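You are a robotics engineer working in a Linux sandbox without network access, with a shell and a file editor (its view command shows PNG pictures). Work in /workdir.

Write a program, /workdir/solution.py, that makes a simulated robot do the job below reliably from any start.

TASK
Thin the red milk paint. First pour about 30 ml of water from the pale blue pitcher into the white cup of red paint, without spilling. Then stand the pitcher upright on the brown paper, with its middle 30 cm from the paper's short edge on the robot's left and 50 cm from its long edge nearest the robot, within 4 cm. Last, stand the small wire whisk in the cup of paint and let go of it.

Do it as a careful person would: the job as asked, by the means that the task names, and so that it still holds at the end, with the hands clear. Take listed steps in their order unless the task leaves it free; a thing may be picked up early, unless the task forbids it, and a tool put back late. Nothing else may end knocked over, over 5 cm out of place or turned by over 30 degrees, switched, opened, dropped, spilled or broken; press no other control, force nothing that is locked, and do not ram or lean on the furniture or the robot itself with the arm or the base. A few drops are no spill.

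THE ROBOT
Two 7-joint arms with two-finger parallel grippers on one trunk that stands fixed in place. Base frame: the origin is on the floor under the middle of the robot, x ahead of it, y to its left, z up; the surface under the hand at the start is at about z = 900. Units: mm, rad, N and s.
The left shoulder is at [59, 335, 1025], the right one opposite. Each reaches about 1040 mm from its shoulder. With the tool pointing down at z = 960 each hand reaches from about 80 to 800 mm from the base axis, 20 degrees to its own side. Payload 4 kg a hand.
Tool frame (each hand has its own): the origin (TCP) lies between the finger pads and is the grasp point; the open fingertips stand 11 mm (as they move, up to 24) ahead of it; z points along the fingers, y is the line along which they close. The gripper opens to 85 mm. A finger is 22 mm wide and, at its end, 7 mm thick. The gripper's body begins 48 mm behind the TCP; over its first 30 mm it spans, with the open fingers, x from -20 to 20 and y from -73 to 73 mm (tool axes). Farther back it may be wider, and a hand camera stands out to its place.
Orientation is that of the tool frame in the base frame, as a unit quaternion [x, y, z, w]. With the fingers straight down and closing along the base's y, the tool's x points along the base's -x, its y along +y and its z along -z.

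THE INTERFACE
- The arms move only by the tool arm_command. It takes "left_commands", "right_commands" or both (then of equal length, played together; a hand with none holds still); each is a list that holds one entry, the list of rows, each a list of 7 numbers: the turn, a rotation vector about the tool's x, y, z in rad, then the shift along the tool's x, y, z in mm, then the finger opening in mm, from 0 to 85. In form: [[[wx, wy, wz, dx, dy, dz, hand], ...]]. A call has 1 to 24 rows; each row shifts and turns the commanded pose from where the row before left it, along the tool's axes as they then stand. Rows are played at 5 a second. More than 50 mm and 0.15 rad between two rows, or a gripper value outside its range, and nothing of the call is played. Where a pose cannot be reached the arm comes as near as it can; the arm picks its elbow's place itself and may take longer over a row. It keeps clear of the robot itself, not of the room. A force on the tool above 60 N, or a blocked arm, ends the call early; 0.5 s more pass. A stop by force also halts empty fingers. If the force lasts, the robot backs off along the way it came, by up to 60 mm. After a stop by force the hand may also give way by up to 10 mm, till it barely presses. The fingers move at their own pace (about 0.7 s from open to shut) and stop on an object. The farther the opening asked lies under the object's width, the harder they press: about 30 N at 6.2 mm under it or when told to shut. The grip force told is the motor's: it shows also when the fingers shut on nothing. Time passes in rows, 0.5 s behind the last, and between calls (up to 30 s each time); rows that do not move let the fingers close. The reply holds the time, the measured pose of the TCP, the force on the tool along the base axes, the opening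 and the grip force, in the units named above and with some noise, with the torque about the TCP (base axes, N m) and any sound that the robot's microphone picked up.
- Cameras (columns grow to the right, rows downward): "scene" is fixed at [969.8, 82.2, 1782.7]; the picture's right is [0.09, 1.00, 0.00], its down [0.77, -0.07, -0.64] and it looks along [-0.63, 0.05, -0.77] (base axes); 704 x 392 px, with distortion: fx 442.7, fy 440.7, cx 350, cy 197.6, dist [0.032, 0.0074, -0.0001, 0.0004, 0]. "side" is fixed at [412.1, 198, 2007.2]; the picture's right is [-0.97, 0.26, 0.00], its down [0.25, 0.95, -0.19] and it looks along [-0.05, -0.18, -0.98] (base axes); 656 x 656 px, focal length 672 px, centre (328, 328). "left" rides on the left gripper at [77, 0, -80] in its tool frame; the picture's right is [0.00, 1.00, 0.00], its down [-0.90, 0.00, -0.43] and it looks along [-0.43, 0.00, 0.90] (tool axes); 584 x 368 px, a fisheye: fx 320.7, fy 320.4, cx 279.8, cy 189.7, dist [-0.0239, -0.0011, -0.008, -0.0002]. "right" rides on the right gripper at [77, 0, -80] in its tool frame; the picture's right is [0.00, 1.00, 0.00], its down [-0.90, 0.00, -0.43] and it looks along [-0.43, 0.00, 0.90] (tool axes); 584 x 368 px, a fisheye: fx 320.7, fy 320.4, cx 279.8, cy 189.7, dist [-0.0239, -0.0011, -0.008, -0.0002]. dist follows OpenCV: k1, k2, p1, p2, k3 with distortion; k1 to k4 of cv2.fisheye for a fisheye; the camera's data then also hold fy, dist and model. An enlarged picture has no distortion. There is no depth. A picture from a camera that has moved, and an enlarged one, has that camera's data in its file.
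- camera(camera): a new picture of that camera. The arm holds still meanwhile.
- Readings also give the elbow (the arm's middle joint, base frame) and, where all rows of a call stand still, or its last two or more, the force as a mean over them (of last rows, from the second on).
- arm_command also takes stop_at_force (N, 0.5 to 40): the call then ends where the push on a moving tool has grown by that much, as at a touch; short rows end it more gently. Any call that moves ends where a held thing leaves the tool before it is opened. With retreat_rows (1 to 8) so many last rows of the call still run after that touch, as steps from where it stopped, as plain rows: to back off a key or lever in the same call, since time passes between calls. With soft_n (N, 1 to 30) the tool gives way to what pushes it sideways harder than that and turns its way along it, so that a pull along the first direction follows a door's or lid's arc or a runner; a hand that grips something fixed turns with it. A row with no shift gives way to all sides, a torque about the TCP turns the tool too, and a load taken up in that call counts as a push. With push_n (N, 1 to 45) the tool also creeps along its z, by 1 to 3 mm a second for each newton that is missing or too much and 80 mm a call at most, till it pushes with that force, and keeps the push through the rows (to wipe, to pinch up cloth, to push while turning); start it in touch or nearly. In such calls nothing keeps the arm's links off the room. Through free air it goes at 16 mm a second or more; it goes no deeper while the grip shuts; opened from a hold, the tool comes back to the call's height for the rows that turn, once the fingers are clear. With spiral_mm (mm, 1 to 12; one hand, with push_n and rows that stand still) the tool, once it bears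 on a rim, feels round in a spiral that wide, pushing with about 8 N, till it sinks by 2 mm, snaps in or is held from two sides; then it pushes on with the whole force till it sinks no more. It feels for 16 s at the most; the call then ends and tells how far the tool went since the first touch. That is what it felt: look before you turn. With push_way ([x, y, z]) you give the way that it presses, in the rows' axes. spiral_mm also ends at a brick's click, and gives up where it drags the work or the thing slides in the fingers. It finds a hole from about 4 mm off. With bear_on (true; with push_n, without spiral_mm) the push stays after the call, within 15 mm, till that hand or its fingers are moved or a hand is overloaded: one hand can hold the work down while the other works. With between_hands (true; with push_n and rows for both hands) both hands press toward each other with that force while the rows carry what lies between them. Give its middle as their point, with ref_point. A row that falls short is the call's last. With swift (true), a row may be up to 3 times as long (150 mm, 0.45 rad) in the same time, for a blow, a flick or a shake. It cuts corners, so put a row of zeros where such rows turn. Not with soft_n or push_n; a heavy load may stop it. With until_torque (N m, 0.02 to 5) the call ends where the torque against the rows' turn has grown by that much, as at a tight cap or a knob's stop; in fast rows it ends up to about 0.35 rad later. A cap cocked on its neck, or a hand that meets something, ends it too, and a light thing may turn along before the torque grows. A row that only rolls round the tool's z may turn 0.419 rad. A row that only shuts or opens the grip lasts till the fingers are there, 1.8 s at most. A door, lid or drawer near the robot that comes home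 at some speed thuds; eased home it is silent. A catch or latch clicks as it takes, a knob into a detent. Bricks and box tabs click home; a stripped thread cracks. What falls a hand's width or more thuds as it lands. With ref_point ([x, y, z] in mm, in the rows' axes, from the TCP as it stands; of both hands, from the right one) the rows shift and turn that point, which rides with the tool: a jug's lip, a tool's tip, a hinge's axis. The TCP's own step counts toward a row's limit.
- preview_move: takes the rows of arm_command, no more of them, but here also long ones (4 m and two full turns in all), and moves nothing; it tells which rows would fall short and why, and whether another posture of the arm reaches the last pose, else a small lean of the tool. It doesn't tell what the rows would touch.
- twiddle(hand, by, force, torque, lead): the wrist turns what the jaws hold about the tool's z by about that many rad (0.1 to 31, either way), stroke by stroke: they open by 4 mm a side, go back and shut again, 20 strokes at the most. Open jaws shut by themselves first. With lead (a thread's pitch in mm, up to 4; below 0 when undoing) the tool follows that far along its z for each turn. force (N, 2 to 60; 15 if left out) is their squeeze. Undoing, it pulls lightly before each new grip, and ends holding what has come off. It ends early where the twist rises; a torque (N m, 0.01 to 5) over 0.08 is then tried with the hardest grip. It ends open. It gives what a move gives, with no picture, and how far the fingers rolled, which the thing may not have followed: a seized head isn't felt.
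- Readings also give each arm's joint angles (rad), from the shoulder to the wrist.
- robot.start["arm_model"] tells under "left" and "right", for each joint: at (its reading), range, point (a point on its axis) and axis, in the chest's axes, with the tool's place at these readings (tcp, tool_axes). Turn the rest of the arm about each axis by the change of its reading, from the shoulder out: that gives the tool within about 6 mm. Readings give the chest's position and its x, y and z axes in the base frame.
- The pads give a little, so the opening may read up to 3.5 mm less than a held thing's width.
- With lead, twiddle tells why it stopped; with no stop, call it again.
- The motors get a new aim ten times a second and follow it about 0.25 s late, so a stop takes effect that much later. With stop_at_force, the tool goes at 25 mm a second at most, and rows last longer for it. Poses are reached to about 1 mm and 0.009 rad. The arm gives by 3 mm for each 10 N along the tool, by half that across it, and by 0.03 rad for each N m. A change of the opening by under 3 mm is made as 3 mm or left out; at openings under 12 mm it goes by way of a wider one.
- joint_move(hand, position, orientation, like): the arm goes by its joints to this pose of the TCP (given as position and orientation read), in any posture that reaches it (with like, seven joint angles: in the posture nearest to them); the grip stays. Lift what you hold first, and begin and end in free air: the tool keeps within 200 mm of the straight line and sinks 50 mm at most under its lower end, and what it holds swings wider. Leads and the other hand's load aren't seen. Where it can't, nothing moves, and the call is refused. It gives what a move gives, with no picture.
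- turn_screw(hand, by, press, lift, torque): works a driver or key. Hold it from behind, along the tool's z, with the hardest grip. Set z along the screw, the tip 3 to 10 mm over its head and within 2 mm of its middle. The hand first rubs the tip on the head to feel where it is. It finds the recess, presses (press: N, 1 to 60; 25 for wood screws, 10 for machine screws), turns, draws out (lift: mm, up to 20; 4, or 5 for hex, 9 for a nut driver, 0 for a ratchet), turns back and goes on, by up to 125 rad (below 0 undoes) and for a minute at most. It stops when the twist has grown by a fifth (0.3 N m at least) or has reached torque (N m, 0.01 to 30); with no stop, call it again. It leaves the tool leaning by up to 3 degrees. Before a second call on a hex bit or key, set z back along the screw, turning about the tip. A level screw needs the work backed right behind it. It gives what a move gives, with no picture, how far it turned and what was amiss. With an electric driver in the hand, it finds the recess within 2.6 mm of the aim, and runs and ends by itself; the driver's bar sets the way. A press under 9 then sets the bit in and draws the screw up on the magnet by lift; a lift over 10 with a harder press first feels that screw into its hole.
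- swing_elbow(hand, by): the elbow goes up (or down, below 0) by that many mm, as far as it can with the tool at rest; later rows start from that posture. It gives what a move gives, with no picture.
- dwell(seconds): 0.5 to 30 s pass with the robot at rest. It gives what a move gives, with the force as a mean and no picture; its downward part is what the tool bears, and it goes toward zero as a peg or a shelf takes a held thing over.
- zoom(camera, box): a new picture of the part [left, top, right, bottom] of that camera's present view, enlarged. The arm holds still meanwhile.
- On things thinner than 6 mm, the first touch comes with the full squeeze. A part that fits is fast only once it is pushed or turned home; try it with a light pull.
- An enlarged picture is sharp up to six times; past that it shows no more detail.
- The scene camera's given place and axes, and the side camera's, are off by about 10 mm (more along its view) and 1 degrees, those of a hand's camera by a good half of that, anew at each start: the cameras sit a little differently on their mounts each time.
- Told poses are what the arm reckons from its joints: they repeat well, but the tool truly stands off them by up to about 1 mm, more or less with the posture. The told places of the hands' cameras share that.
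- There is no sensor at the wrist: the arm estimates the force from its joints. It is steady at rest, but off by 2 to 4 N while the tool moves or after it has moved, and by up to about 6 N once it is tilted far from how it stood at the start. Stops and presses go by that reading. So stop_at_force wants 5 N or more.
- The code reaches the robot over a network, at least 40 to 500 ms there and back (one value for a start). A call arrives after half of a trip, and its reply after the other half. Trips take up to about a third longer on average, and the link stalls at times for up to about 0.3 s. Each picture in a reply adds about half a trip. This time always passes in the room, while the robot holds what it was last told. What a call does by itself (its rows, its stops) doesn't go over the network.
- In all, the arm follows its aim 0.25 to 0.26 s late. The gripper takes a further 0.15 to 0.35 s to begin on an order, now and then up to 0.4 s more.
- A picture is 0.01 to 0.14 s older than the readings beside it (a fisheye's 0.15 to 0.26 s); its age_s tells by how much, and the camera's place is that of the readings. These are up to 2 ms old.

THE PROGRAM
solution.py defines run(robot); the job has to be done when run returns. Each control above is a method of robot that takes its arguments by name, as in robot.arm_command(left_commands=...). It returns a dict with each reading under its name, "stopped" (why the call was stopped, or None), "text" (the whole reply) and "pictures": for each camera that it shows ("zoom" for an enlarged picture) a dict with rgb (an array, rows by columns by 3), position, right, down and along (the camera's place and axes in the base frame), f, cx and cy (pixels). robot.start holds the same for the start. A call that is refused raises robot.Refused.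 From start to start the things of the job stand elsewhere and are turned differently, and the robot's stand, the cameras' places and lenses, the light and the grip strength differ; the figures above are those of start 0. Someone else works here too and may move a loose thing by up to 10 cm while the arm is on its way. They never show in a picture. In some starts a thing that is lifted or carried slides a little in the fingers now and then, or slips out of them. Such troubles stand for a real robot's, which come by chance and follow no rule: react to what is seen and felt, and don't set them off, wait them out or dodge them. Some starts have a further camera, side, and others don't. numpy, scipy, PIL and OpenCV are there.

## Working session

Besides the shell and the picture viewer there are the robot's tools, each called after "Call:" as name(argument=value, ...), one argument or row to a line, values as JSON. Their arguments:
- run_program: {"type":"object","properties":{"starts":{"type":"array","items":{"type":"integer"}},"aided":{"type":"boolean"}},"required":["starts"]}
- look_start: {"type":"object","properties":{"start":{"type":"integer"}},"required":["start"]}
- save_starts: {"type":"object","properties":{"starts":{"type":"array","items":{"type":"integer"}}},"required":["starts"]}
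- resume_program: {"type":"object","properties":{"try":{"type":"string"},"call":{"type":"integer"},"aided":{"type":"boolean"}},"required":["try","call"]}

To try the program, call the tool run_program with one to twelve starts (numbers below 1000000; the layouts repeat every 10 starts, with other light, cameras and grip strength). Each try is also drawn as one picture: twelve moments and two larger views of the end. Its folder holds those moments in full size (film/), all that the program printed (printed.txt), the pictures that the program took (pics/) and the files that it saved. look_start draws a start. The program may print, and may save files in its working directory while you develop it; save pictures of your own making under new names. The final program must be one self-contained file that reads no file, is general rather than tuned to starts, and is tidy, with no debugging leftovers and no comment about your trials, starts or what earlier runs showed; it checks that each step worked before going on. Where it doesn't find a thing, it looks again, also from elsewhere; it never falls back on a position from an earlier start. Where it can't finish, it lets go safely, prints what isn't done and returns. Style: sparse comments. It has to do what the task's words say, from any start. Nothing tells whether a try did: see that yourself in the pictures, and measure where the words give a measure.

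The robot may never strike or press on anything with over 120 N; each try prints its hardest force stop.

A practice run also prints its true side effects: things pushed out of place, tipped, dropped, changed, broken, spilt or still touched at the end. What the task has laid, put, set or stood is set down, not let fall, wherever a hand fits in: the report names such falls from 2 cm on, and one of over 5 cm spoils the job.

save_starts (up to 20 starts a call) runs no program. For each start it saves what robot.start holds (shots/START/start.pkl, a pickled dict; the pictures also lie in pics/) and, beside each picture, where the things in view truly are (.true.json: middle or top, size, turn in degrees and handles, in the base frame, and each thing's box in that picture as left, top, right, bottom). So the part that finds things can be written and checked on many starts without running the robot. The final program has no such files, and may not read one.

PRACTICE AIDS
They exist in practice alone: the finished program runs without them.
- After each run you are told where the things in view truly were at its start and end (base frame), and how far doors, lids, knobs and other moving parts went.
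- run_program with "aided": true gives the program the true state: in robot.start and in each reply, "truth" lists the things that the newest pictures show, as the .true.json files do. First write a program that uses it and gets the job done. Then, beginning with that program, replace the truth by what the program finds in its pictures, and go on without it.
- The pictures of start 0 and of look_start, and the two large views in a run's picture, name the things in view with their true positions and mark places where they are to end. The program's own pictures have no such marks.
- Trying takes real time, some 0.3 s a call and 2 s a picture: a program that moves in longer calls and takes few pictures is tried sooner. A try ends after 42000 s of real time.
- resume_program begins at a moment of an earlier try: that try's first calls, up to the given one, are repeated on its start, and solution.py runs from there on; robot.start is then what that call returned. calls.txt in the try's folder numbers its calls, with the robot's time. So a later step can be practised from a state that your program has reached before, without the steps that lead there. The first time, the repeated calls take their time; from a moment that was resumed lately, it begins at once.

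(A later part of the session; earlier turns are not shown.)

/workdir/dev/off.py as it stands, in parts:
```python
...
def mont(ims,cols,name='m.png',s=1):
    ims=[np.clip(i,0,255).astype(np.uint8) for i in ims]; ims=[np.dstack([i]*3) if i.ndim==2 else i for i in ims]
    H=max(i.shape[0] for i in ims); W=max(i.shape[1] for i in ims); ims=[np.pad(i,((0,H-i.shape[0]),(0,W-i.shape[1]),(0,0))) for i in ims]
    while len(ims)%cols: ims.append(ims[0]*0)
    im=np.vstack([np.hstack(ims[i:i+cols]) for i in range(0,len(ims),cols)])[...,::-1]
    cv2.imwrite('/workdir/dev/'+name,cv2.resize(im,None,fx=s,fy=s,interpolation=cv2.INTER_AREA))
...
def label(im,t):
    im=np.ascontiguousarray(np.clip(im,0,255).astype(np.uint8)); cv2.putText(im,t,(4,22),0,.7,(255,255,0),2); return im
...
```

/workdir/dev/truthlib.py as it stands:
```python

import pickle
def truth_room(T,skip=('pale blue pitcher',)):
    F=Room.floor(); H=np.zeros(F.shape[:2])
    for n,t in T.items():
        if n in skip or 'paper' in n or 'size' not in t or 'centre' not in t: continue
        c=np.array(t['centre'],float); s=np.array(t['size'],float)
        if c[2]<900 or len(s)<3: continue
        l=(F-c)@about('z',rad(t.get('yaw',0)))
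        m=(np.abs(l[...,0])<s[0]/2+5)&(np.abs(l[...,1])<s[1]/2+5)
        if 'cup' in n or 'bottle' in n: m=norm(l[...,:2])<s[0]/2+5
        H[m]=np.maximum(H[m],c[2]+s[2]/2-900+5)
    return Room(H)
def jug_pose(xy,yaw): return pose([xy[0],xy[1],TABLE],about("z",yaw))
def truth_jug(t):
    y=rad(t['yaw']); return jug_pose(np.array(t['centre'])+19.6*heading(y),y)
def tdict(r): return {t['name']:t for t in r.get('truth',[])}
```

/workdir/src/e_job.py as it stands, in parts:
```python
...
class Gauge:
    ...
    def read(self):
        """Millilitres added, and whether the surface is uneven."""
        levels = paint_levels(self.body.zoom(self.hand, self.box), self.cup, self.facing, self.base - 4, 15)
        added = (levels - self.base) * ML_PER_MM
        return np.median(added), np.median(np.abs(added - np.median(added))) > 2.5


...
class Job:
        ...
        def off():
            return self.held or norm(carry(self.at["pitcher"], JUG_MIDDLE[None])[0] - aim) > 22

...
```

```bash
cd /workdir; for f in x4 x5 x6 t56 t57 t58 t59 t63 t64; do echo "== $f"; cat dev/$f.py | cut -c1-260; done; ls runs | grep -E "^0(37|39|41)"; for r in runs/039* runs/041*; do echo $r $(head -c 300 $r/printed.txt | tr '\n' ' '); done | cut -c1-260
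```

```text
== x4

VARS=[(8,0),(2.5,2.5),(8,-2.5),(2.5,0),(8,2.5),(2.5,-2.5)]
def fine(g):
    v=g.body.zoom(g.hand,g.box); r=(paint_levels(v,g.cup,g.facing,g.base-4,9)-g.base)*7.1; m=np.median(r); return '%.1f~%.1f'%(m,np.abs(r-m).mean())
def pour(j):
    import os
    b=j.body; n=int(os.getcwd().split('start')[-1]); h=j.holder
    ways=j.rated_for_whisk(holds(b.arms[h],b.joints(h),j.at['cup'],j.room(None,'cup'))); ways=ways(ways.pitch<rad(10)); ways=ways(ways.ease>.8) if (ways.ease>.8).any() else ways
    j.rest(j.worker); j.hold_cup(ways)
    def plan(ways,whisk):
        ways=dips(b.arms['left'],ways,whisk,j.at['cup'],j.room('left','whisk')); return ways(handle_clears(ways.handle,j.hold.bearing))
    way=j.planned('whisk',plan); j.move('left',way.path[:-2]@j.grip,22)
    at=lambda above: whisk_in_cup(j.at['cup'],way.handle,way.roll,above)@j.grip
    for k in range(6):
        pitch,lat=VARS[(k+n//10)%6]; bearing=j.hold.bearing
        b.shift(h,22*UP,3); j.move(h,[shifted(pressing(j.at['cup'],bearing,rad(pitch)),24*UP)],8,turn=.04)
        T=refind_cup([b.look(h)],j.at['cup'])
        if T is not None: j.at['cup']=T
        c0=TRUTH['paint cup']['centre'][:2]
        j.move(h,[shifted(pressing(j.at['cup'],bearing,rad(pitch)),5*UP+lat*heading(bearing+np.pi/2))],6); b.wait(.5); j.unloaded=b.force(h)[2]; f0=b.force(h); m0=np.array(b.now[h+'_moment']); j.press(); b.wait(2)
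        R=about('z',bearing); F=(b.force(h)-f0)@R; M=(np.array(b.now[h+'_moment'])-m0)@R
        try: g=Gauge(b,h,j.at['cup'],bearing)
        except Again: b.wait(4); g=Gauge(b,h,j.at['cup'],bearing)
        out=[]
        for _ in range(3):
            j.move('left',[at(31)],10); t=time.time(); b.wait(1); a=fine(g); j.move('left',[at(60)],10); b.wait(1); c=fine(g); b.wait(3); out.append('%s %s %s r%.0f'%(a,c,fine(g),time.time()-t))
        say('HOLD',pitch,lat,'F',F.round(1),'M',M.round(2),'tool',((place_of(b.tool(h))-np.r_[TRUTH['paint cup']['centre'][:2],TABLE])@R).round(1),'|',' | '.join(out))
Job.pour=pour
Job.stand_jug=lambda s:None
Job.stand_whisk=lambda s:None
Job.clear_off=lambda s:None
== x5

def amount(g): return '%.1f'%np.mean([_read(g)[0] for _ in range(2)])
class Lap:
    def __init__(s,b): s.b=b; s.o=[]; s.t=time.time(); s.s=b.now['time']
    def __call__(s,tag):
        s.o.append('%s %.0f/%.1f'%(tag,time.time()-s.t,s.b.now['time']-s.s)); s.t=time.time(); s.s=s.b.now['time']
def cupnow(j):
    j.body.look(j.holder); c=TRUTH['paint cup']; return c['centre'][:2],c['yaw'],c['tilt']
def pour(j):
    import os
    b=j.body; n=int(os.getcwd().split('start')[-1]); h=j.holder; v=n//10
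    ways=j.rated_for_whisk(holds(b.arms[h],b.joints(h),j.at['cup'],j.room(None,'cup')))
    j.rest(j.worker); j.hold_cup(ways)
    def plan(ways,whisk):
        ways=dips(b.arms['left'],ways,whisk,j.at['cup'],j.room('left','whisk')); return ways(handle_clears(ways.handle,j.hold.bearing))
    way=j.planned('whisk',plan); j.move('left',way.path[:-2]@j.grip,22)
    g=Gauge(b,h,j.at['cup'],j.hold.bearing); say('X start',amount(g),cupnow(j))
    for k in range(3):
        step=[9,4,18][(k+v)%3]; lap=Lap(b)
        j.move('left',way.path[-2:]@j.grip,step,turn=.03*step/9); lap('dip%d'%step)
        for _ in range(3): b.wait(1.5); lap('w')
        a=amount(g)
        if k<2:
            lap=[lap,Lap(b)]; j.move('left',way.path[[-2,-3]]@j.grip,9,turn=.03); lap[1]('out'); b.wait(4); lap[1]('w'); say('X',*lap[0].o,'ml',a,'|',*lap[1].o,'ml',amount(g))
        else: say('X',*lap.o,'ml',a)
    lap=Lap(b); j.held=None; b.set_fingers('left',25); lap('open'); b.follow('left',[b.tool('left')@pose([0,0,-40])],12); lap('back'); b.wait(3); lap('w'); say('X',*lap.o,'ml',amount(g),cupnow(j))
    j.withdraw('left',30)
    for k in range(4):
        step=[.5,3,1.2,6][(k+v)%4]; lap=Lap(b); z=b.tool(h)
        b.shift(h,12*UP,step); lap('ease%.1f'%step); b.shift(h,8*UP,4); lap('up')
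        for _ in range(2): b.wait(1.5); lap('w')
        c=cupnow(j); say('X',*lap.o,c)
        if c[2]>5 or k==3: break
        T=refind_cup([b.look(h)],j.at['cup'])
        if T is not None: j.at['cup']=T
        lap=Lap(b); j.move(h,[shifted(pressing(j.at['cup'],j.hold.bearing,j.hold.pitch),4*UP)],6); b.wait(.5); j.unloaded=b.force(h)[2]; j.press(); lap('press'); b.wait(3); lap('w'); say('X',*lap.o)
Job.pour=pour
Job.stand_jug=lambda s:None
Job.stand_whisk=lambda s:None
Job.clear_off=lambda s:None
== x6

def amount(g): return '%.1f'%np.mean([_read(g)[0] for _ in range(2)])
def cupnow(j):
    j.body.look(j.holder); c=TRUTH['paint cup']; return c['centre'][:2],c['yaw'],c['tilt']
def pour(j):
    import os
    b=j.body; n=int(os.getcwd().split('start')[-1]); h=j.holder; v=(n//10)%4
    ways=j.rated_for_whisk(holds(b.arms[h],b.joints(h),j.at['cup'],j.room(None,'cup')))
    j.rest(j.worker); j.hold_cup(ways)
    def plan(ways,whisk):
        ways=dips(b.arms['left'],ways,whisk,j.at['cup'],j.room('left','whisk')); return ways(handle_clears(ways.handle,j.hold.bearing))
    if v:
        way=j.planned('whisk',plan); j.move('left',way.path[:-2]@j.grip,22)
    g=Gauge(b,h,j.at['cup'],j.hold.bearing); say('X mode',v,amount(g),cupnow(j))
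    if v in(1,2):
        for k in range(8):
            t=time.time(); j.keep_pressing()
            j.move('left',way.path[[-2,-1] if v==1 else [-2]]@j.grip,16,turn=.04); b.wait(1.5); t1=time.time()
            j.move('left',way.path[[-2,-3] if v==1 else [-3]]@j.grip,12,turn=.04); b.wait(2.5)
            say('X %.0f %.0f'%(t1-t,time.time()-t1),amount(g))
        return
    if v==3:
        j.move('left',way.path[-2:]@j.grip,16,turn=.04)
        j.held=None; b.set_fingers('left',25); b.follow('left',[b.tool('left')@pose([0,0,-40])],12); j.withdraw('left',30); say('X in',amount(g))
    for k in range(8):
        t=time.time(); b.shift(h,20*UP,4); b.wait(1.5); t1=time.time()
        c=cupnow(j)
        if c[2]>5: break
        T=refind_cup([b.look(h)],j.at['cup'])
        if T is not None: j.at['cup']=T
        t2=time.time(); j.move(h,[shifted(pressing(j.at['cup'],j.hold.bearing,j.hold.pitch),4*UP)],6); b.wait(.5); j.unloaded=b.force(h)[2]; j.press(); b.wait(1.5)
        say('X %.0f %.0f'%(t1-t,time.time()-t2),amount(g),c)
Job.pour=pour
Job.stand_jug=lambda s:None
Job.stand_whisk=lambda s:None
Job.clear_off=lambda s:None
== t56
exec(open('/workdir/dev/joblib.py').read())
for n in (140,149):
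    L=rec('038_start%d'%n); e=L[-1]; j=state(n,e); arm=j.body.arms['left']; j.taken=[x for x in L if x['tag']=='see_grip'][0]['grip']
    j.body.paper_tints=None; j.body.look=lambda h:e['v']; j.see_grip()
    now=j.pose_of('pitcher'); T=j.place_below(); print(n,place_of(now),D(angles_of(now)),None if T is None else place_of(T), j.body.joints('left'))
    print(arm.low,arm.high)
    if T is None: continue
    path=blend(now,shifted(T,8*UP),8)@j.grip; q=j.body.joints('left')[None]; room=j.room('left','pitcher')
    for P in path:
        q,ok=arm.solve(P[None],q,6); print(q[0],ok,terms(arm,q,room,60)[0],arm.forward(q)[1][0,3].round())
for n in (140,149):
    L=rec('038_start%d'%n); e=L[-1]; j=state(n,e); j.taken=[x for x in L if x['tag']=='see_grip'][0]['grip']; j.body.look=lambda h:e['v']; j.see_grip()
    j.leave_jug=lambda T:print('leave',place_of(T)); j.put_jug=lambda w:print('put',place_of(w.path[-1]),D(angles_of(w.path[-1])[0]),w.ease); j.move=lambda *a,**k:1/0
    j.put_back(soon=True)
== t57
exec(open('/workdir/dev/joblib.py').read())
L=rec('038_start148'); e=L[-1]; j=state(148,e); arm=j.body.arms['left']
print({k:(place_of(T).round(),D(angles_of(T)[0])) for k,T in j.at.items()})
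T=j.at['whisk']; room=j.room('left','whisk'); g=j.grasps_of('whisk'); print(len(g.ease),g.top)
g0=grasps(arm,j.body.joints('left'),'whisk',T,j.room(None,'whisk')); print(len(g0.ease),g0.top)
side, lean = combinations([1, -1], rad([0, 20])); grips=np.array([whisk_grip(*o,-27) for o in zip(side,lean)])
q,i=arm.postures(T@grips,j.body.joints('left'),60); t=terms(arm,q,j.room(None,'whisk'),25,False)
for k in range(4): x=t[i==k]; print(k,len(x),x[x.min(1).argmax()] if len(x) else '')
w=approaches(arm,j.body.joints('left'),T@grips,T@grips@pose([0,0,-110]),np.zeros(4),j.room(None,'whisk'),25); w['postures']=w.approach; print(deaths(arm,w,j.room(None,'whisk')))
if len(g0.ease):
    d=dips(arm,g0,T,j.at['cup'],j.room(None,'whisk')); print(len(d.ease),d.top,np.unique(D(d.handle)))
== t58
exec(open('/workdir/dev/joblib.py').read())
import multiprocessing as mp
def one(n):
    L=rec('038_start%d'%n); e=[e for e in L if e['tag']=='read'][-1]; j=state(n,e); j.held=None; j.at['pitcher']=pose(j.stand); arm=j.body.arms['left']; W=L[12]['at']['whisk']; o=[]
    for d,a in [(0,0)]+[(100,a) for a in range(0,360,45)]+[(70,180)]:
        T=shifted(W,d*heading(rad(a))); j.at['whisk']=T; g=j.grasps_of('whisk'); t=-2
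        if len(g.ease): w=dips(arm,g,T,j.at['cup'],j.room('left','whisk')); t=w(handle_clears(w.handle,j.hold.bearing)).top
        blocked=j.room(None,'whisk').gap_of('whisk',shifted(T,30*UP))<0
        s='%4.1f'%t
        if t<-1:
            w=j.rated_for_whisk(holds(j.body.arms['right'],j.body.joints('right'),j.at['cup'],j.room(None,'cup'))); s=' r%.1f'%w.leaves.max() if w.leaves.max()>-1 else '  --'
        o.append(s+'b'*int(blocked))
    return '%d '%n+' '.join(o)
with mp.Pool(2) as P: print('\n'.join(P.map(one,[141,142,143,144,145,146,147,148])))
== t59
exec(open('/workdir/dev/joblib.py').read())
for n,d,a in[(145,100,180),(143,70,180),(146,100,225),(148,100,315)]:
    L=rec('038_start%d'%n); e=[e for e in L if e['tag']=='read'][-1]; j=state(n,e); j.held=None; j.at['pitcher']=pose(j.stand); arm=j.body.arms['left']; T=shifted(L[12]['at']['whisk'],d*heading(rad(a))); j.at['whisk']=T; room=j.room(None,'whisk')
    print(n,place_of(T).round(),place_of(j.at['cup']).round())
    for side in (1,-1):
      for lean in (-30,-15,0,20):
        o=[]
        for back in (0,60,110,160):
            q,i=arm.postures((T@whisk_grip(side,rad(lean),-27)@pose([0,0,-back]))[None],j.body.joints('left'),60); t=terms(arm,q,room,25,False); k=t.min(1).argmax(); b=arm.balls(q[k:k+1],25)[0]; tr=norm(b[:,:2])-BALL_RADII-TRUNK_RADIUS
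            o.append('%s tr%d@%d'%(t[k,[0,2,3]].round(1),tr.min(),tr.argmin()))
        print(' ',side,lean,*o)
== t63
exec(open('/workdir/dev/joblib.py').read())
import multiprocessing as mp
def one(n):
    L=rec('040_start%d'%n); k=[i for i,e in enumerate(L) if e['tag']=='__init__'][0]
    e0=[e for e in L if e['tag']=='confirm'][0]; j=state(n,e0); j.hold=None
    t=time.time(); h=j.rated_holds(j.at['pitcher']); s='%d holds %5.2f (%.0fs)'%(n,h.top,time.time()-t)
    e=[e for e in L[:k] if e['tag']=='see_grip'][-4]; j=state(n,e); arm=j.body.arms['left']
    now=shifted(j.at['pitcher'],18*UP)
    w=pours(arm,j.grasps_of('pitcher'),now,j.at['cup'],j.room('left','pitcher','cup'))
    s+=' | pour %5.2f'%w.top
    if w.top<-1: return s
    w=w.best(1)(0); s+=' yaw %4d sh %.2f ease %.2f z %s'%(D(w.yaw),w.share,w.ease,' '.join('%d'%z for z in place_of(w.path[:15])[:,2]-TABLE))
    i=int(sys.argv[1]); q=w.postures[i]; T=w.path[i]@j.grip
    j.body.now['left_joint angles']=q; j.body.now['left_position']=place_of(T); j.body.now['left_orientation']=quaternion(axes_of(T))
    p=j.placing_at(j.stand+8*unit((arm.shoulder-j.stand)*[1,1,0]))(j.grasps_of('pitcher'),j.pose_of('pitcher'))
    s+='\n        place %5.2f'%p.top
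    if p.top>-1: p=p.best(1)(0); s+=' sh %.2f ease %.2f z %s'%(p.share,p.ease,' '.join('%d'%z for z in place_of(p.path[:15])[:,2]-TABLE))
    return s
with mp.Pool(2) as p: print(*p.map(one,range(150,160)),sep='\n')
== t64
import glob,re,numpy as np,os
A=[]
for d in sorted(glob.glob('/workdir/runs/03[4-8]*')+glob.glob('/workdir/runs/04*')):
    s=[];big=False
    for l in open(d+'/out.txt'):
        m=re.search(r'grip .*sh \[\s*(\d+).*turn \[(.*)\] mm ([\d.]+) open ([\d.]+)',l)
        if m:
            t=np.linalg.norm([float(x) for x in m[2].split()]); mm=float(m[3]); A.append((mm,t)); s.append('%.0f/%.0f'%(mm,t)); big|=mm>5.5 or t>6
        elif 'base' in l: s.append('POUR')
        elif 'set down' in l: s.append('|')
        elif 'left the tool' in l and 'row 1 ' not in l and 'row 2 ' not in l: s.append('OUT')
    if big: print(os.path.basename(d)[9:],*s)
A=np.array(A); print(len(A),np.histogram(A[:,0],[0,2,3,4,5,6,7,8,10,12,99])[0],np.histogram(A[:,1],[0,2,3,4,5,6,7,8,10,12,99])[0])
037_start231
037_start238
037_start242
037_start249
037_start252
037_start261
037_start268
037_start272
037_start279
037_start281
039_start301
039_start312
039_start324
039_start335
039_start348
039_start357
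039_start366
039_start373
041_start401
041_start412
041_start424
041_start439
041_start442
041_start454
041_start469
041_start471
041_start484
041_start499
041_start501
041_start512
runs/039_start301
runs/039_start312
runs/039_start324
runs/039_start335
runs/039_start348
runs/039_start357
runs/039_start366
runs/039_start373
runs/041_start401
runs/041_start412
runs/041_start424
runs/041_start439
runs/041_start442
runs/041_start454
runs/041_start469
runs/041_start471
runs/041_start484
runs/041_start499
runs/041_start501
runs/041_start512
```

```bash
cd /workdir; for r in runs/041*; do echo "$(basename $r): $(grep ' X ' $r/out.txt | cut -c9- | sed 's/(\[/[/' | tr '\n' ';' | cut -c1-420)"; done; echo; for r in runs/039*; do echo "$(basename $r): $(grep ' X ' $r/out.txt | cut -c9- | tr '\n' ';' | cut -c1-900)"; done
```

```text
041_start401: mode 0 0.0 [502.0, -71.0], -75.0, 0);97 37 -13.8 [502.0, -73.0], -35.0, 0);15 32 -20.1 [504.0, -74.0], -36.0, 0);55 27 -25.0 [505.0, -74.0], -37.0, 0);14 26 -25.0 [506.0, -75.0], -37.0, 0);12 27 -17.6 [506.0, -75.0], -37.0, 0);12 26 -21.3 [507.0, -76.0], -36.0, 0);14 30 -22.2 [507.0, -77.0], -37.0, 0);23 26 -17.8 [507.0, -77.0], -37.0, 0);
041_start412: mode 1 0.0 [520.0, -183.0], 108.0, 0);48 52 -4.3;51 39 -1.2;37 39 -1.6;42 54 -3.5;50 51 -3.5;49 47 -3.7;34 51 -3.7;43 38 -1.6;
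041_start424: mode 2 0.0 [498.0, -143.0], 154.0, 0);45 39 -6.9;36 35 -7.8;36 34 -8.5;33 37 -9.4;36 36 -10.8;35 34 -11.0;33 35 -11.4;23 31 -10.8;
041_start439: mode 3 0.0 [524.0, -175.0], -102.0, 0);in -5.7;34 99 -8.3 [524.0, -175.0], -102.0, 0);144 118 -14.2 [521.0, -176.0], -101.0, 0);28 101 -16.0 [521.0, -175.0], -101.0, 0);18 87 -16.5 [519.0, -175.0], -100.0, 0);17 71 -14.7 [519.0, -175.0], -100.0, 0);9 77 -14.7 [519.0, -175.0], -100.0, 0);25 107 -12.6 [518.0, -175.0], -100.0, 0);16 76 -11.0 [518.0, -174.0], -100.0, 0);
041_start442: mode 0 0.5 [521.0, -184.0], 108.0, 1);138 42 -23.1 [520.0, -188.0], 161.0, 0);31 64 -19.2 [520.0, -189.0], 160.0, 0);14 28 -22.0 [520.0, -191.0], 158.0, 0);26 32 27.9 [521.0, -192.0], 158.0, 0);61 27 -15.6 [522.0, -192.0], 159.0, 0);60 27 77.7 [521.0, -193.0], 163.0, 0);13 27 77.7 [522.0, -193.0], 162.0, 0);12 31 77.7 [522.0, -193.0], 161.0, 0);
041_start454: mode 1 0.0 [499.0, -144.0], 154.0, 0);54 41 -0.9;35 50 -4.4;40 38 -3.2;37 37 -3.9;38 45 -7.8;37 35 -5.3;40 38 -6.0;42 50 -2.8;
041_start469: mode 2 0.0 [524.0, -175.0], -102.0, 0);44 47 -5.1;39 34 -5.3;34 33 -7.1;34 33 -6.9;34 35 -7.8;36 36 -7.8;33 33 -8.2;33 33 -8.7;
041_start471: mode 3 0.0 [502.0, -70.0], -75.0, 0);in -6.0;21 125 -1.8 [503.0, -70.0], -75.0, 0);20 129 -4.4 [502.0, -69.0], -76.0, 0);20 131 -6.6 [503.0, -69.0], -77.0, 0);23 93 -6.4 [504.0, -69.0], -77.0, 0);18 86 -6.4 [504.0, -69.0], -77.0, 0);11 121 -7.8 [504.0, -69.0], -77.0, 0);23 116 -11.0 [504.0, -69.0], -78.0, 0);19 110 -16.3 [504.0, -69.0], -78.0, 0);
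041_start484: mode 0 -0.2 [498.0, -143.0], 154.0, 1);57 35 -12.2 [501.0, -147.0], 152.0, 0);84 33 -20.1 [503.0, -147.0], 150.0, 0);24 28 -19.9 [504.0, -148.0], 151.0, 0);25 25 -18.8 [504.0, -147.0], 151.0, 0);39 28 77.7 [505.0, -152.0], 156.0, 0);11 22 77.7 [506.0, -153.0], 155.0, 0);122 29 66.4 [513.0, -160.0], 59.0, 0);46 23 73.5 [514.0, -162.0], 59.0, 0);
041_start499: mode 1 0.0 [524.0, -175.0], -102.0, 0);65 50 -4.6;37 51 -5.0;52 51 -6.4;54 42 -5.0;40 39 -3.5;48 48 -8.2;33 50 -7.6;38 50 -8.5;
041_start501: mode 2 0.0 [502.0, -71.0], -75.0, 0);45 41 -5.1;34 34 -5.1;34 34 -6.4;33 36 -6.4;36 34 -7.1;35 34 -8.3;35 33 -7.5;20 32 -7.1;
041_start512: mode 3 0.0 [521.0, -185.0], 108.0, 0);in -6.6;20 114 -11.7 [521.0, -185.0], 108.0, 0);17 131 7.8 [522.0, -186.0], 106.0, 0);21 93 10.1 [520.0, -182.0], 106.0, 0);29 105 16.9 [520.0, -181.0], 106.0, 0);26 77 8.0 [521.0, -180.0], 105.0, 0);110 146 15.4 [517.0, -179.0], 102.0, 0);17 100 9.1 [515.0, -178.0], 103.0, 0);14 105 17.0 [516.0, -178.0], 101.0, 0);

039_start301: start 0.0 ([503.0, -70.0], -75.0, 0);dip9 56/3.9 w 12/2.2 w 5/2.2 w 4/2.2 ml -5.5 | out 62/3.0 w 7/4.7 ml -4.6;dip4 36/4.9 w 6/2.2 w 5/2.2 w 4/2.2 ml -6.4 | out 58/3.1 w 8/4.7 ml -2.1;dip18 37/2.3 w 5/2.2 w 5/2.2 w 4/2.2 ml -7.5;open 22/2.1 back 19/1.6 w 13/3.7 ml -8.2 ([503.0, -70.0], -75.0, 0);ease1.2 61/2.9 up 5/1.3 w 2/2.2 w 2/2.2 ([503.0, -70.0], -75.0, 0);press 95/12.3 w 34/3.7;ease6.0 16/1.3 up 2/1.3 w 3/2.2 w 2/2.2 ([503.0, -70.0], -75.0, 0);press 141/13.4 w 40/3.7;ease0.5 120/6.4 up 8/1.3 w 3/2.2 w 2/2.2 ([503.0, -71.0], -78.0, 0);press 100/12.5 w 35/3.7;ease3.0 28/1.7 up 2/1.3 w 2/2.2 w 3/2.2 ([503.0, -70.0], -78.0, 0);
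039_start312: start 0.4 ([521.0, -184.0], 108.0, 0);dip4 62/4.9 w 6/2.1 w 4/2.1 w 4/2.1 ml -5.5 | out 57/2.5 w 7/4.5 ml -4.3;dip18 43/1.7 w 32/2.1 w 12/2.1 w 4/2.1 ml -5.7 | out 58/2.4 w 7/4.6 ml -2.1;dip9 54/2.5 w 6/2.1 w 4/2.1 w 4/2.1 ml -6.7;open 10/1.9 back 17/1.5 w 24/3.6 ml -8.0 ([521.0, -184.0], 108.0, 0);ease6.0 29/1.2 up 2/1.2 w 3/2.0 w 3/2.1 ([521.0, -184.0], 108.0, 0);press 104/10.8 w 39/3.6;ease0.5 96/6.2 up 2/1.2 w 3/2.1 w 3/2.0 ([522.0, -184.0], 107.0, 0);press 87/10.9 w 33/3.5;ease3.0 18/1.6 up 2/1.2 w 3/2.1 w 3/2.1 ([521.0, -184.0], 107.0, 0);press 78/10.7 w 34/3.6;ease1.2 37/2.8 up 2/1.2 w 3/2.1 w 3/2.1 ([521.0, -184.0], 107.0, 0);
039_start324: start 0.0 ([498.0, -143.0], 154.0, 0);dip18 35/2.8 w 7/2.2 w 4/2.2 w 4/2.1 ml -5.5 | out 59/2.8 w 8/4.7 ml -3.5;dip9 58/2.7 w 5/2.1 w 5/2.2 w 5/2.1 ml -4.6 | out 55/2.8 w 8/4.6 ml -3.9;dip4 51/4.8 w 4/2.1 w 5/2.1 w 5/2.2 ml -5.7;open 9/2.1 back 10/1.4 w 12/3.6 ml -6.6 ([499.0, -143.0], 154.0, 0);ease0.5 78/6.2 up 2/1.3 w 3/2.1 w 3/2.2 ([499.0, -144.0], 154.0, 0);press 100/11.1 w 38/3.7;ease3.0 35/1.6 up 2/1.3 w 3/2.1 w 3/2.2 ([499.0, -144.0], 154.0, 0);press 134/11.7 w 31/3.7;ease1.2 39/2.8 up 2/1.2 w 3/2.2 w 3/2.1 ([496.0, -144.0], 156.0, 0);press 125/9.9 w 27/3.6;ease6.0 13/1.3 up 3/1.2 w 3/2.1 w 3/2.2 ([493.0, -143.0], 159.0, 0);
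039_start335: start 0.0 ([356.0, -229.0], -89.0, 0);dip9 57/3.9 w 5/2.2 w 4/2.2 w 4/2.2 ml -4.6 | out 61/3.1 w 7/4.7 ml -4.3;dip4 50/4.8 w 8/2.2 w 5/2.2 w 4/2.2 ml -5.9 | out 58/3.1 w 7/4.7 ml -4.6;dip18 36/2.5 w 4/2.2 w 5/2.2 w 4/2.1 ml -5.5;open 23/2.1 back 15/1.5 w 25/3.7 ml -6.0 ([356.0, -228.0], -89.0, 0);ease3.0 18/1.7 up 2/1.4 w 3/2.2 w 3/2.2 ([356.0, -228.0], -89.0, 0);press 96/10.7 w 32/3.7;ease1.2 29/2.9 up 2/1.3 w 3/2.2 w 4/2.2 ([359.0, -227.0], -88.0, 0);press 84/11.6 w 36/3.6;ease6.0 16/1.3 up 2/1.4 w 3/2.2 w 4/2.2 ([359.0, -227.0], -88.0, 0);press 83/11.6 w 30/3.7;ease0.5 70/6.4 up 2/1.3 w 4/2.2 w 3/2.2 ([358.0, -227.0], -88.0, 0);
039_start348: start 0.0 ([291.0, -152.0], 99.0, 0);dip4 51/8.0 w 8/2.5 w 5/2.4 w 5/2.6 ml -5.9 | out 62/3.9 w 8/5.0 ml -1.4;dip18 37/3.2 w 7/2.5 w 6/2.5 w 6/2.5 ml -5.0 | out 58/4.0 w 8/5.0 ml -2.0;dip9 51/4.0 w 5/2.5 w 5/2.6 w 6/2.4 ml -5.9;open 15/3.7 back 12/1.8 w 33/4.0 ml -5.7 ([290.0, -152.0], 99.0, 0);ease1.2 95/3.1 up 51/1.6 w 3/2.5 w 4/2.4 ([291.0, -152.0], 99.0, 0);press 97/14.4 w 36/3.9;ease6.0 18/1.6 up 3/1.6 w 3/2.4 w 3/2.5 ([290.0, -151.0], 98.0, 0);press 91/14.3 w 31/4.0;ease0.5 68/6.9 up 2/1.6 w 3/2.5 w 3/2.5 ([290.0, -151.0], 98.0, 0);press 75/14.3 w 36/4.0;ease3.0 16/2.0 up 2/1.5 w 3/2.5 w 3/2.4 ([290.0, -151.0], 98.0, 0);
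039_start357: start 0.0 ([247.0, -120.0], 138.0, 0);dip18 39/4.0 w 5/2.3 w 6/2.3 w 5/2.3 ml -4.8 | out 63/3.4 w 9/4.8 ml -3.7;dip9 71/3.3 w 11/2.4 w 5/2.3 w 5/2.3 ml -6.0 | out 58/3.5 w 8/4.8 ml -4.6;dip4 39/5.3 w 5/2.3 w 5/2.4 w 5/2.3 ml -5.3;open 23/2.5 back 18/1.7 w 38/3.8 ml -4.8 ([247.0, -119.0], 138.0, 0);ease6.0 42/1.4 up 65/1.4 w 36/2.4 w 3/2.3 ([249.0, -121.0], 133.0, 0);press 99/12.3 w 34/3.8;ease0.5 47/6.7 up 3/1.4 w 4/2.4 w 4/2.3 ([249.0, -121.0], 132.0, 0);press 83/11.3 w 20/3.8;ease3.0 20/1.8 up 3/1.4 w 3/2.3 w 3/2.3 ([250.0, -120.0], 132.0, 0);press 69/12.3 w 32/3.8;ease1.2 27/3.0 up 2/1.4 w 4/2.3 w 4/2.3 ([250.0, -120.0], 132.0, 0);
039_start366: start 0.0 ([225.0, -186.0], -66.0, 0);dip9 63/3.4 w 7/2.2 w 5/2.1 w 4/2.1 ml -5.0 | out 59/2.9 w 8/4.6 ml -2.1;dip4 69/4.8 w 6/2.1 w 4/2.2 w 4/2.1 ml -4.3 | out 54/2.7 w 8/4.7 ml -1.4;dip18 38/1.9 w 5/2.1 w 5/2.2 w 5/2.1 ml -4.6;open 11/2.0 back 14/1.4 w 33/3.7 ml -4.6 ([225.0, -186.0], -66.0, 0);ease0.5 69/6.3 up 2/1.3 w 2/2.1 w 2/2.2 ([225.0, -186.0], -66.0, 0);press 64/10.1 w 26/3.7;ease3.0 14/1.7 up 1/1.2 w 2/2.1 w 3/2.2 ([226.0, -186.0], -66.0, 0);press 118/11.0 w 40/3.7;ease1.2 39/2.8 up 2/1.3 w 3/2.1 w 2/2.1 ([227.0, -187.0], -65.0, 0);press 72/10.1 w 37/3.7;ease6.0 22/1.3 up 2/1.2 w 2/2.2 w 2/2.1 ([227.0, -187.0], -65.0, 0);
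039_start373: start 0.0 ([195.0, -198.0], 92.0, 0);dip4 51/6.9 w 8/2.3 w 5/2.3 w 5/2.3 ml -6.7 | out 58/3.4 w 8/4.8 ml -2.5;dip18 42/2.6 w 6/2.3 w 5/2.3 w 6/2.3 ml -7.3 | out 55/3.4 w 8/4.9 ml -2.8;dip9 56/3.4 w 7/2.3 w 5/2.3 w 5/2.3 ml -8.2;open 11/2.6 back 18/1.6 w 35/3.8 ml -8.2 ([195.0, -198.0], 92.0, 0);ease3.0 16/1.8 up 2/1.5 w 3/2.3 w 4/2.3 ([195.0, -198.0], 92.0, 0);press 76/12.3 w 26/3.8;ease1.2 28/3.0 up 3/1.4 w 3/2.3 w 3/2.3 ([195.0, -198.0], 92.0, 0);press 85/12.3 w 27/3.8;ease6.0 26/1.4 up 2/1.4 w 3/2.4 w 3/2.3 ([195.0, -198.0], 92.0, 0);press 78/11.2 w 28/3.8;ease0.5 190/6.6 up 60/1.4 w 13/2.3 w 3/2.3 ([196.0, -200.0], 88.0, 0);
```

```bash
cd /workdir; cat > dev/t66.py <<'E'
exec(open('/workdir/dev/off.py').read())
ims=[]
for run in sys.argv[1:]:
    fs=sorted(glob.glob('/workdir/runs/*_start%s/film/*.png'%run)); F=[np.log(cv2.GaussianBlur(cv2.imread(f)[...,::-1].astype(np.float32),(0,0),1.5)+5) for f in fs]
    for k in (-3,-2,-1):
        d=F[k]-F[0]; d-=np.median(d,(0,1)); e=d[...,0]-d[...,1]
        im=np.dstack([128+1500*e,128+500*d[...,1],128+500*d[...,1]])
        ims.append(cv2.resize(label(im,run+' '+fs[k].split('/')[-1]),(600,340),interpolation=cv2.INTER_AREA))
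mont(ims,3)
E
python3 dev/t66.py 170 178 173 175; ls runs/043_start170/pics | head -100 | tr '\n' ' '
```

```text
000_left.json 000_left.png 000_right.json 000_right.png 000_scene.json 000_scene.png 000_side.json 000_side.png 004_left.json 004_left.png 006_left.json 006_left.png 009_left.json 009_left.png 011_left.json 011_left.png 017_right.json 017_right.png 019_right.json 019_right.png 022_right.json 022_right.png 024_right.json 024_right.png 027_right.json 027_right.png 034_right.json 034_right.png 036_right.json 036_right.png 056_left.json 056_left.png 058_left.json 058_left.png 065_left.json 065_left.png 069_left.json 069_left.png 071_left.json 071_left.png 074_left.json 074_left.png 076_right.json 076_right.png 077_zoom.json 077_zoom.png 079_zoom.json 079_zoom.png 082_zoom.json 082_zoom.png 084_zoom.json 084_zoom.png 086_zoom.json 086_zoom.png 088_zoom.json 088_zoom.png 090_zoom.json 090_zoom.png 093_zoom.json 093_zoom.png 095_zoom.json 095_zoom.png 097_zoom.json 097_zoom.png 099_zoom.json 099_zoom.png 101_zoom.json 101_zoom.png 103_zoom.json 103_zoom.png 106_zoom.json 106_zoom.png 108_zoom.json 108_zoom.png 110_zoom.json 110_zoom.png 112_zoom.json 112_zoom.png 116_zoom.json 116_zoom.png 117_zoom.json 117_zoom.png 118_zoom.json 118_zoom.png 122_left.json 122_left.png 124_left.json 124_left.png 126_left.json 126_left.png 133_left.json 133_left.png 140_left.json 140_left.png 142_left.json 142_left.png 157_left.json 157_left.png 
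```

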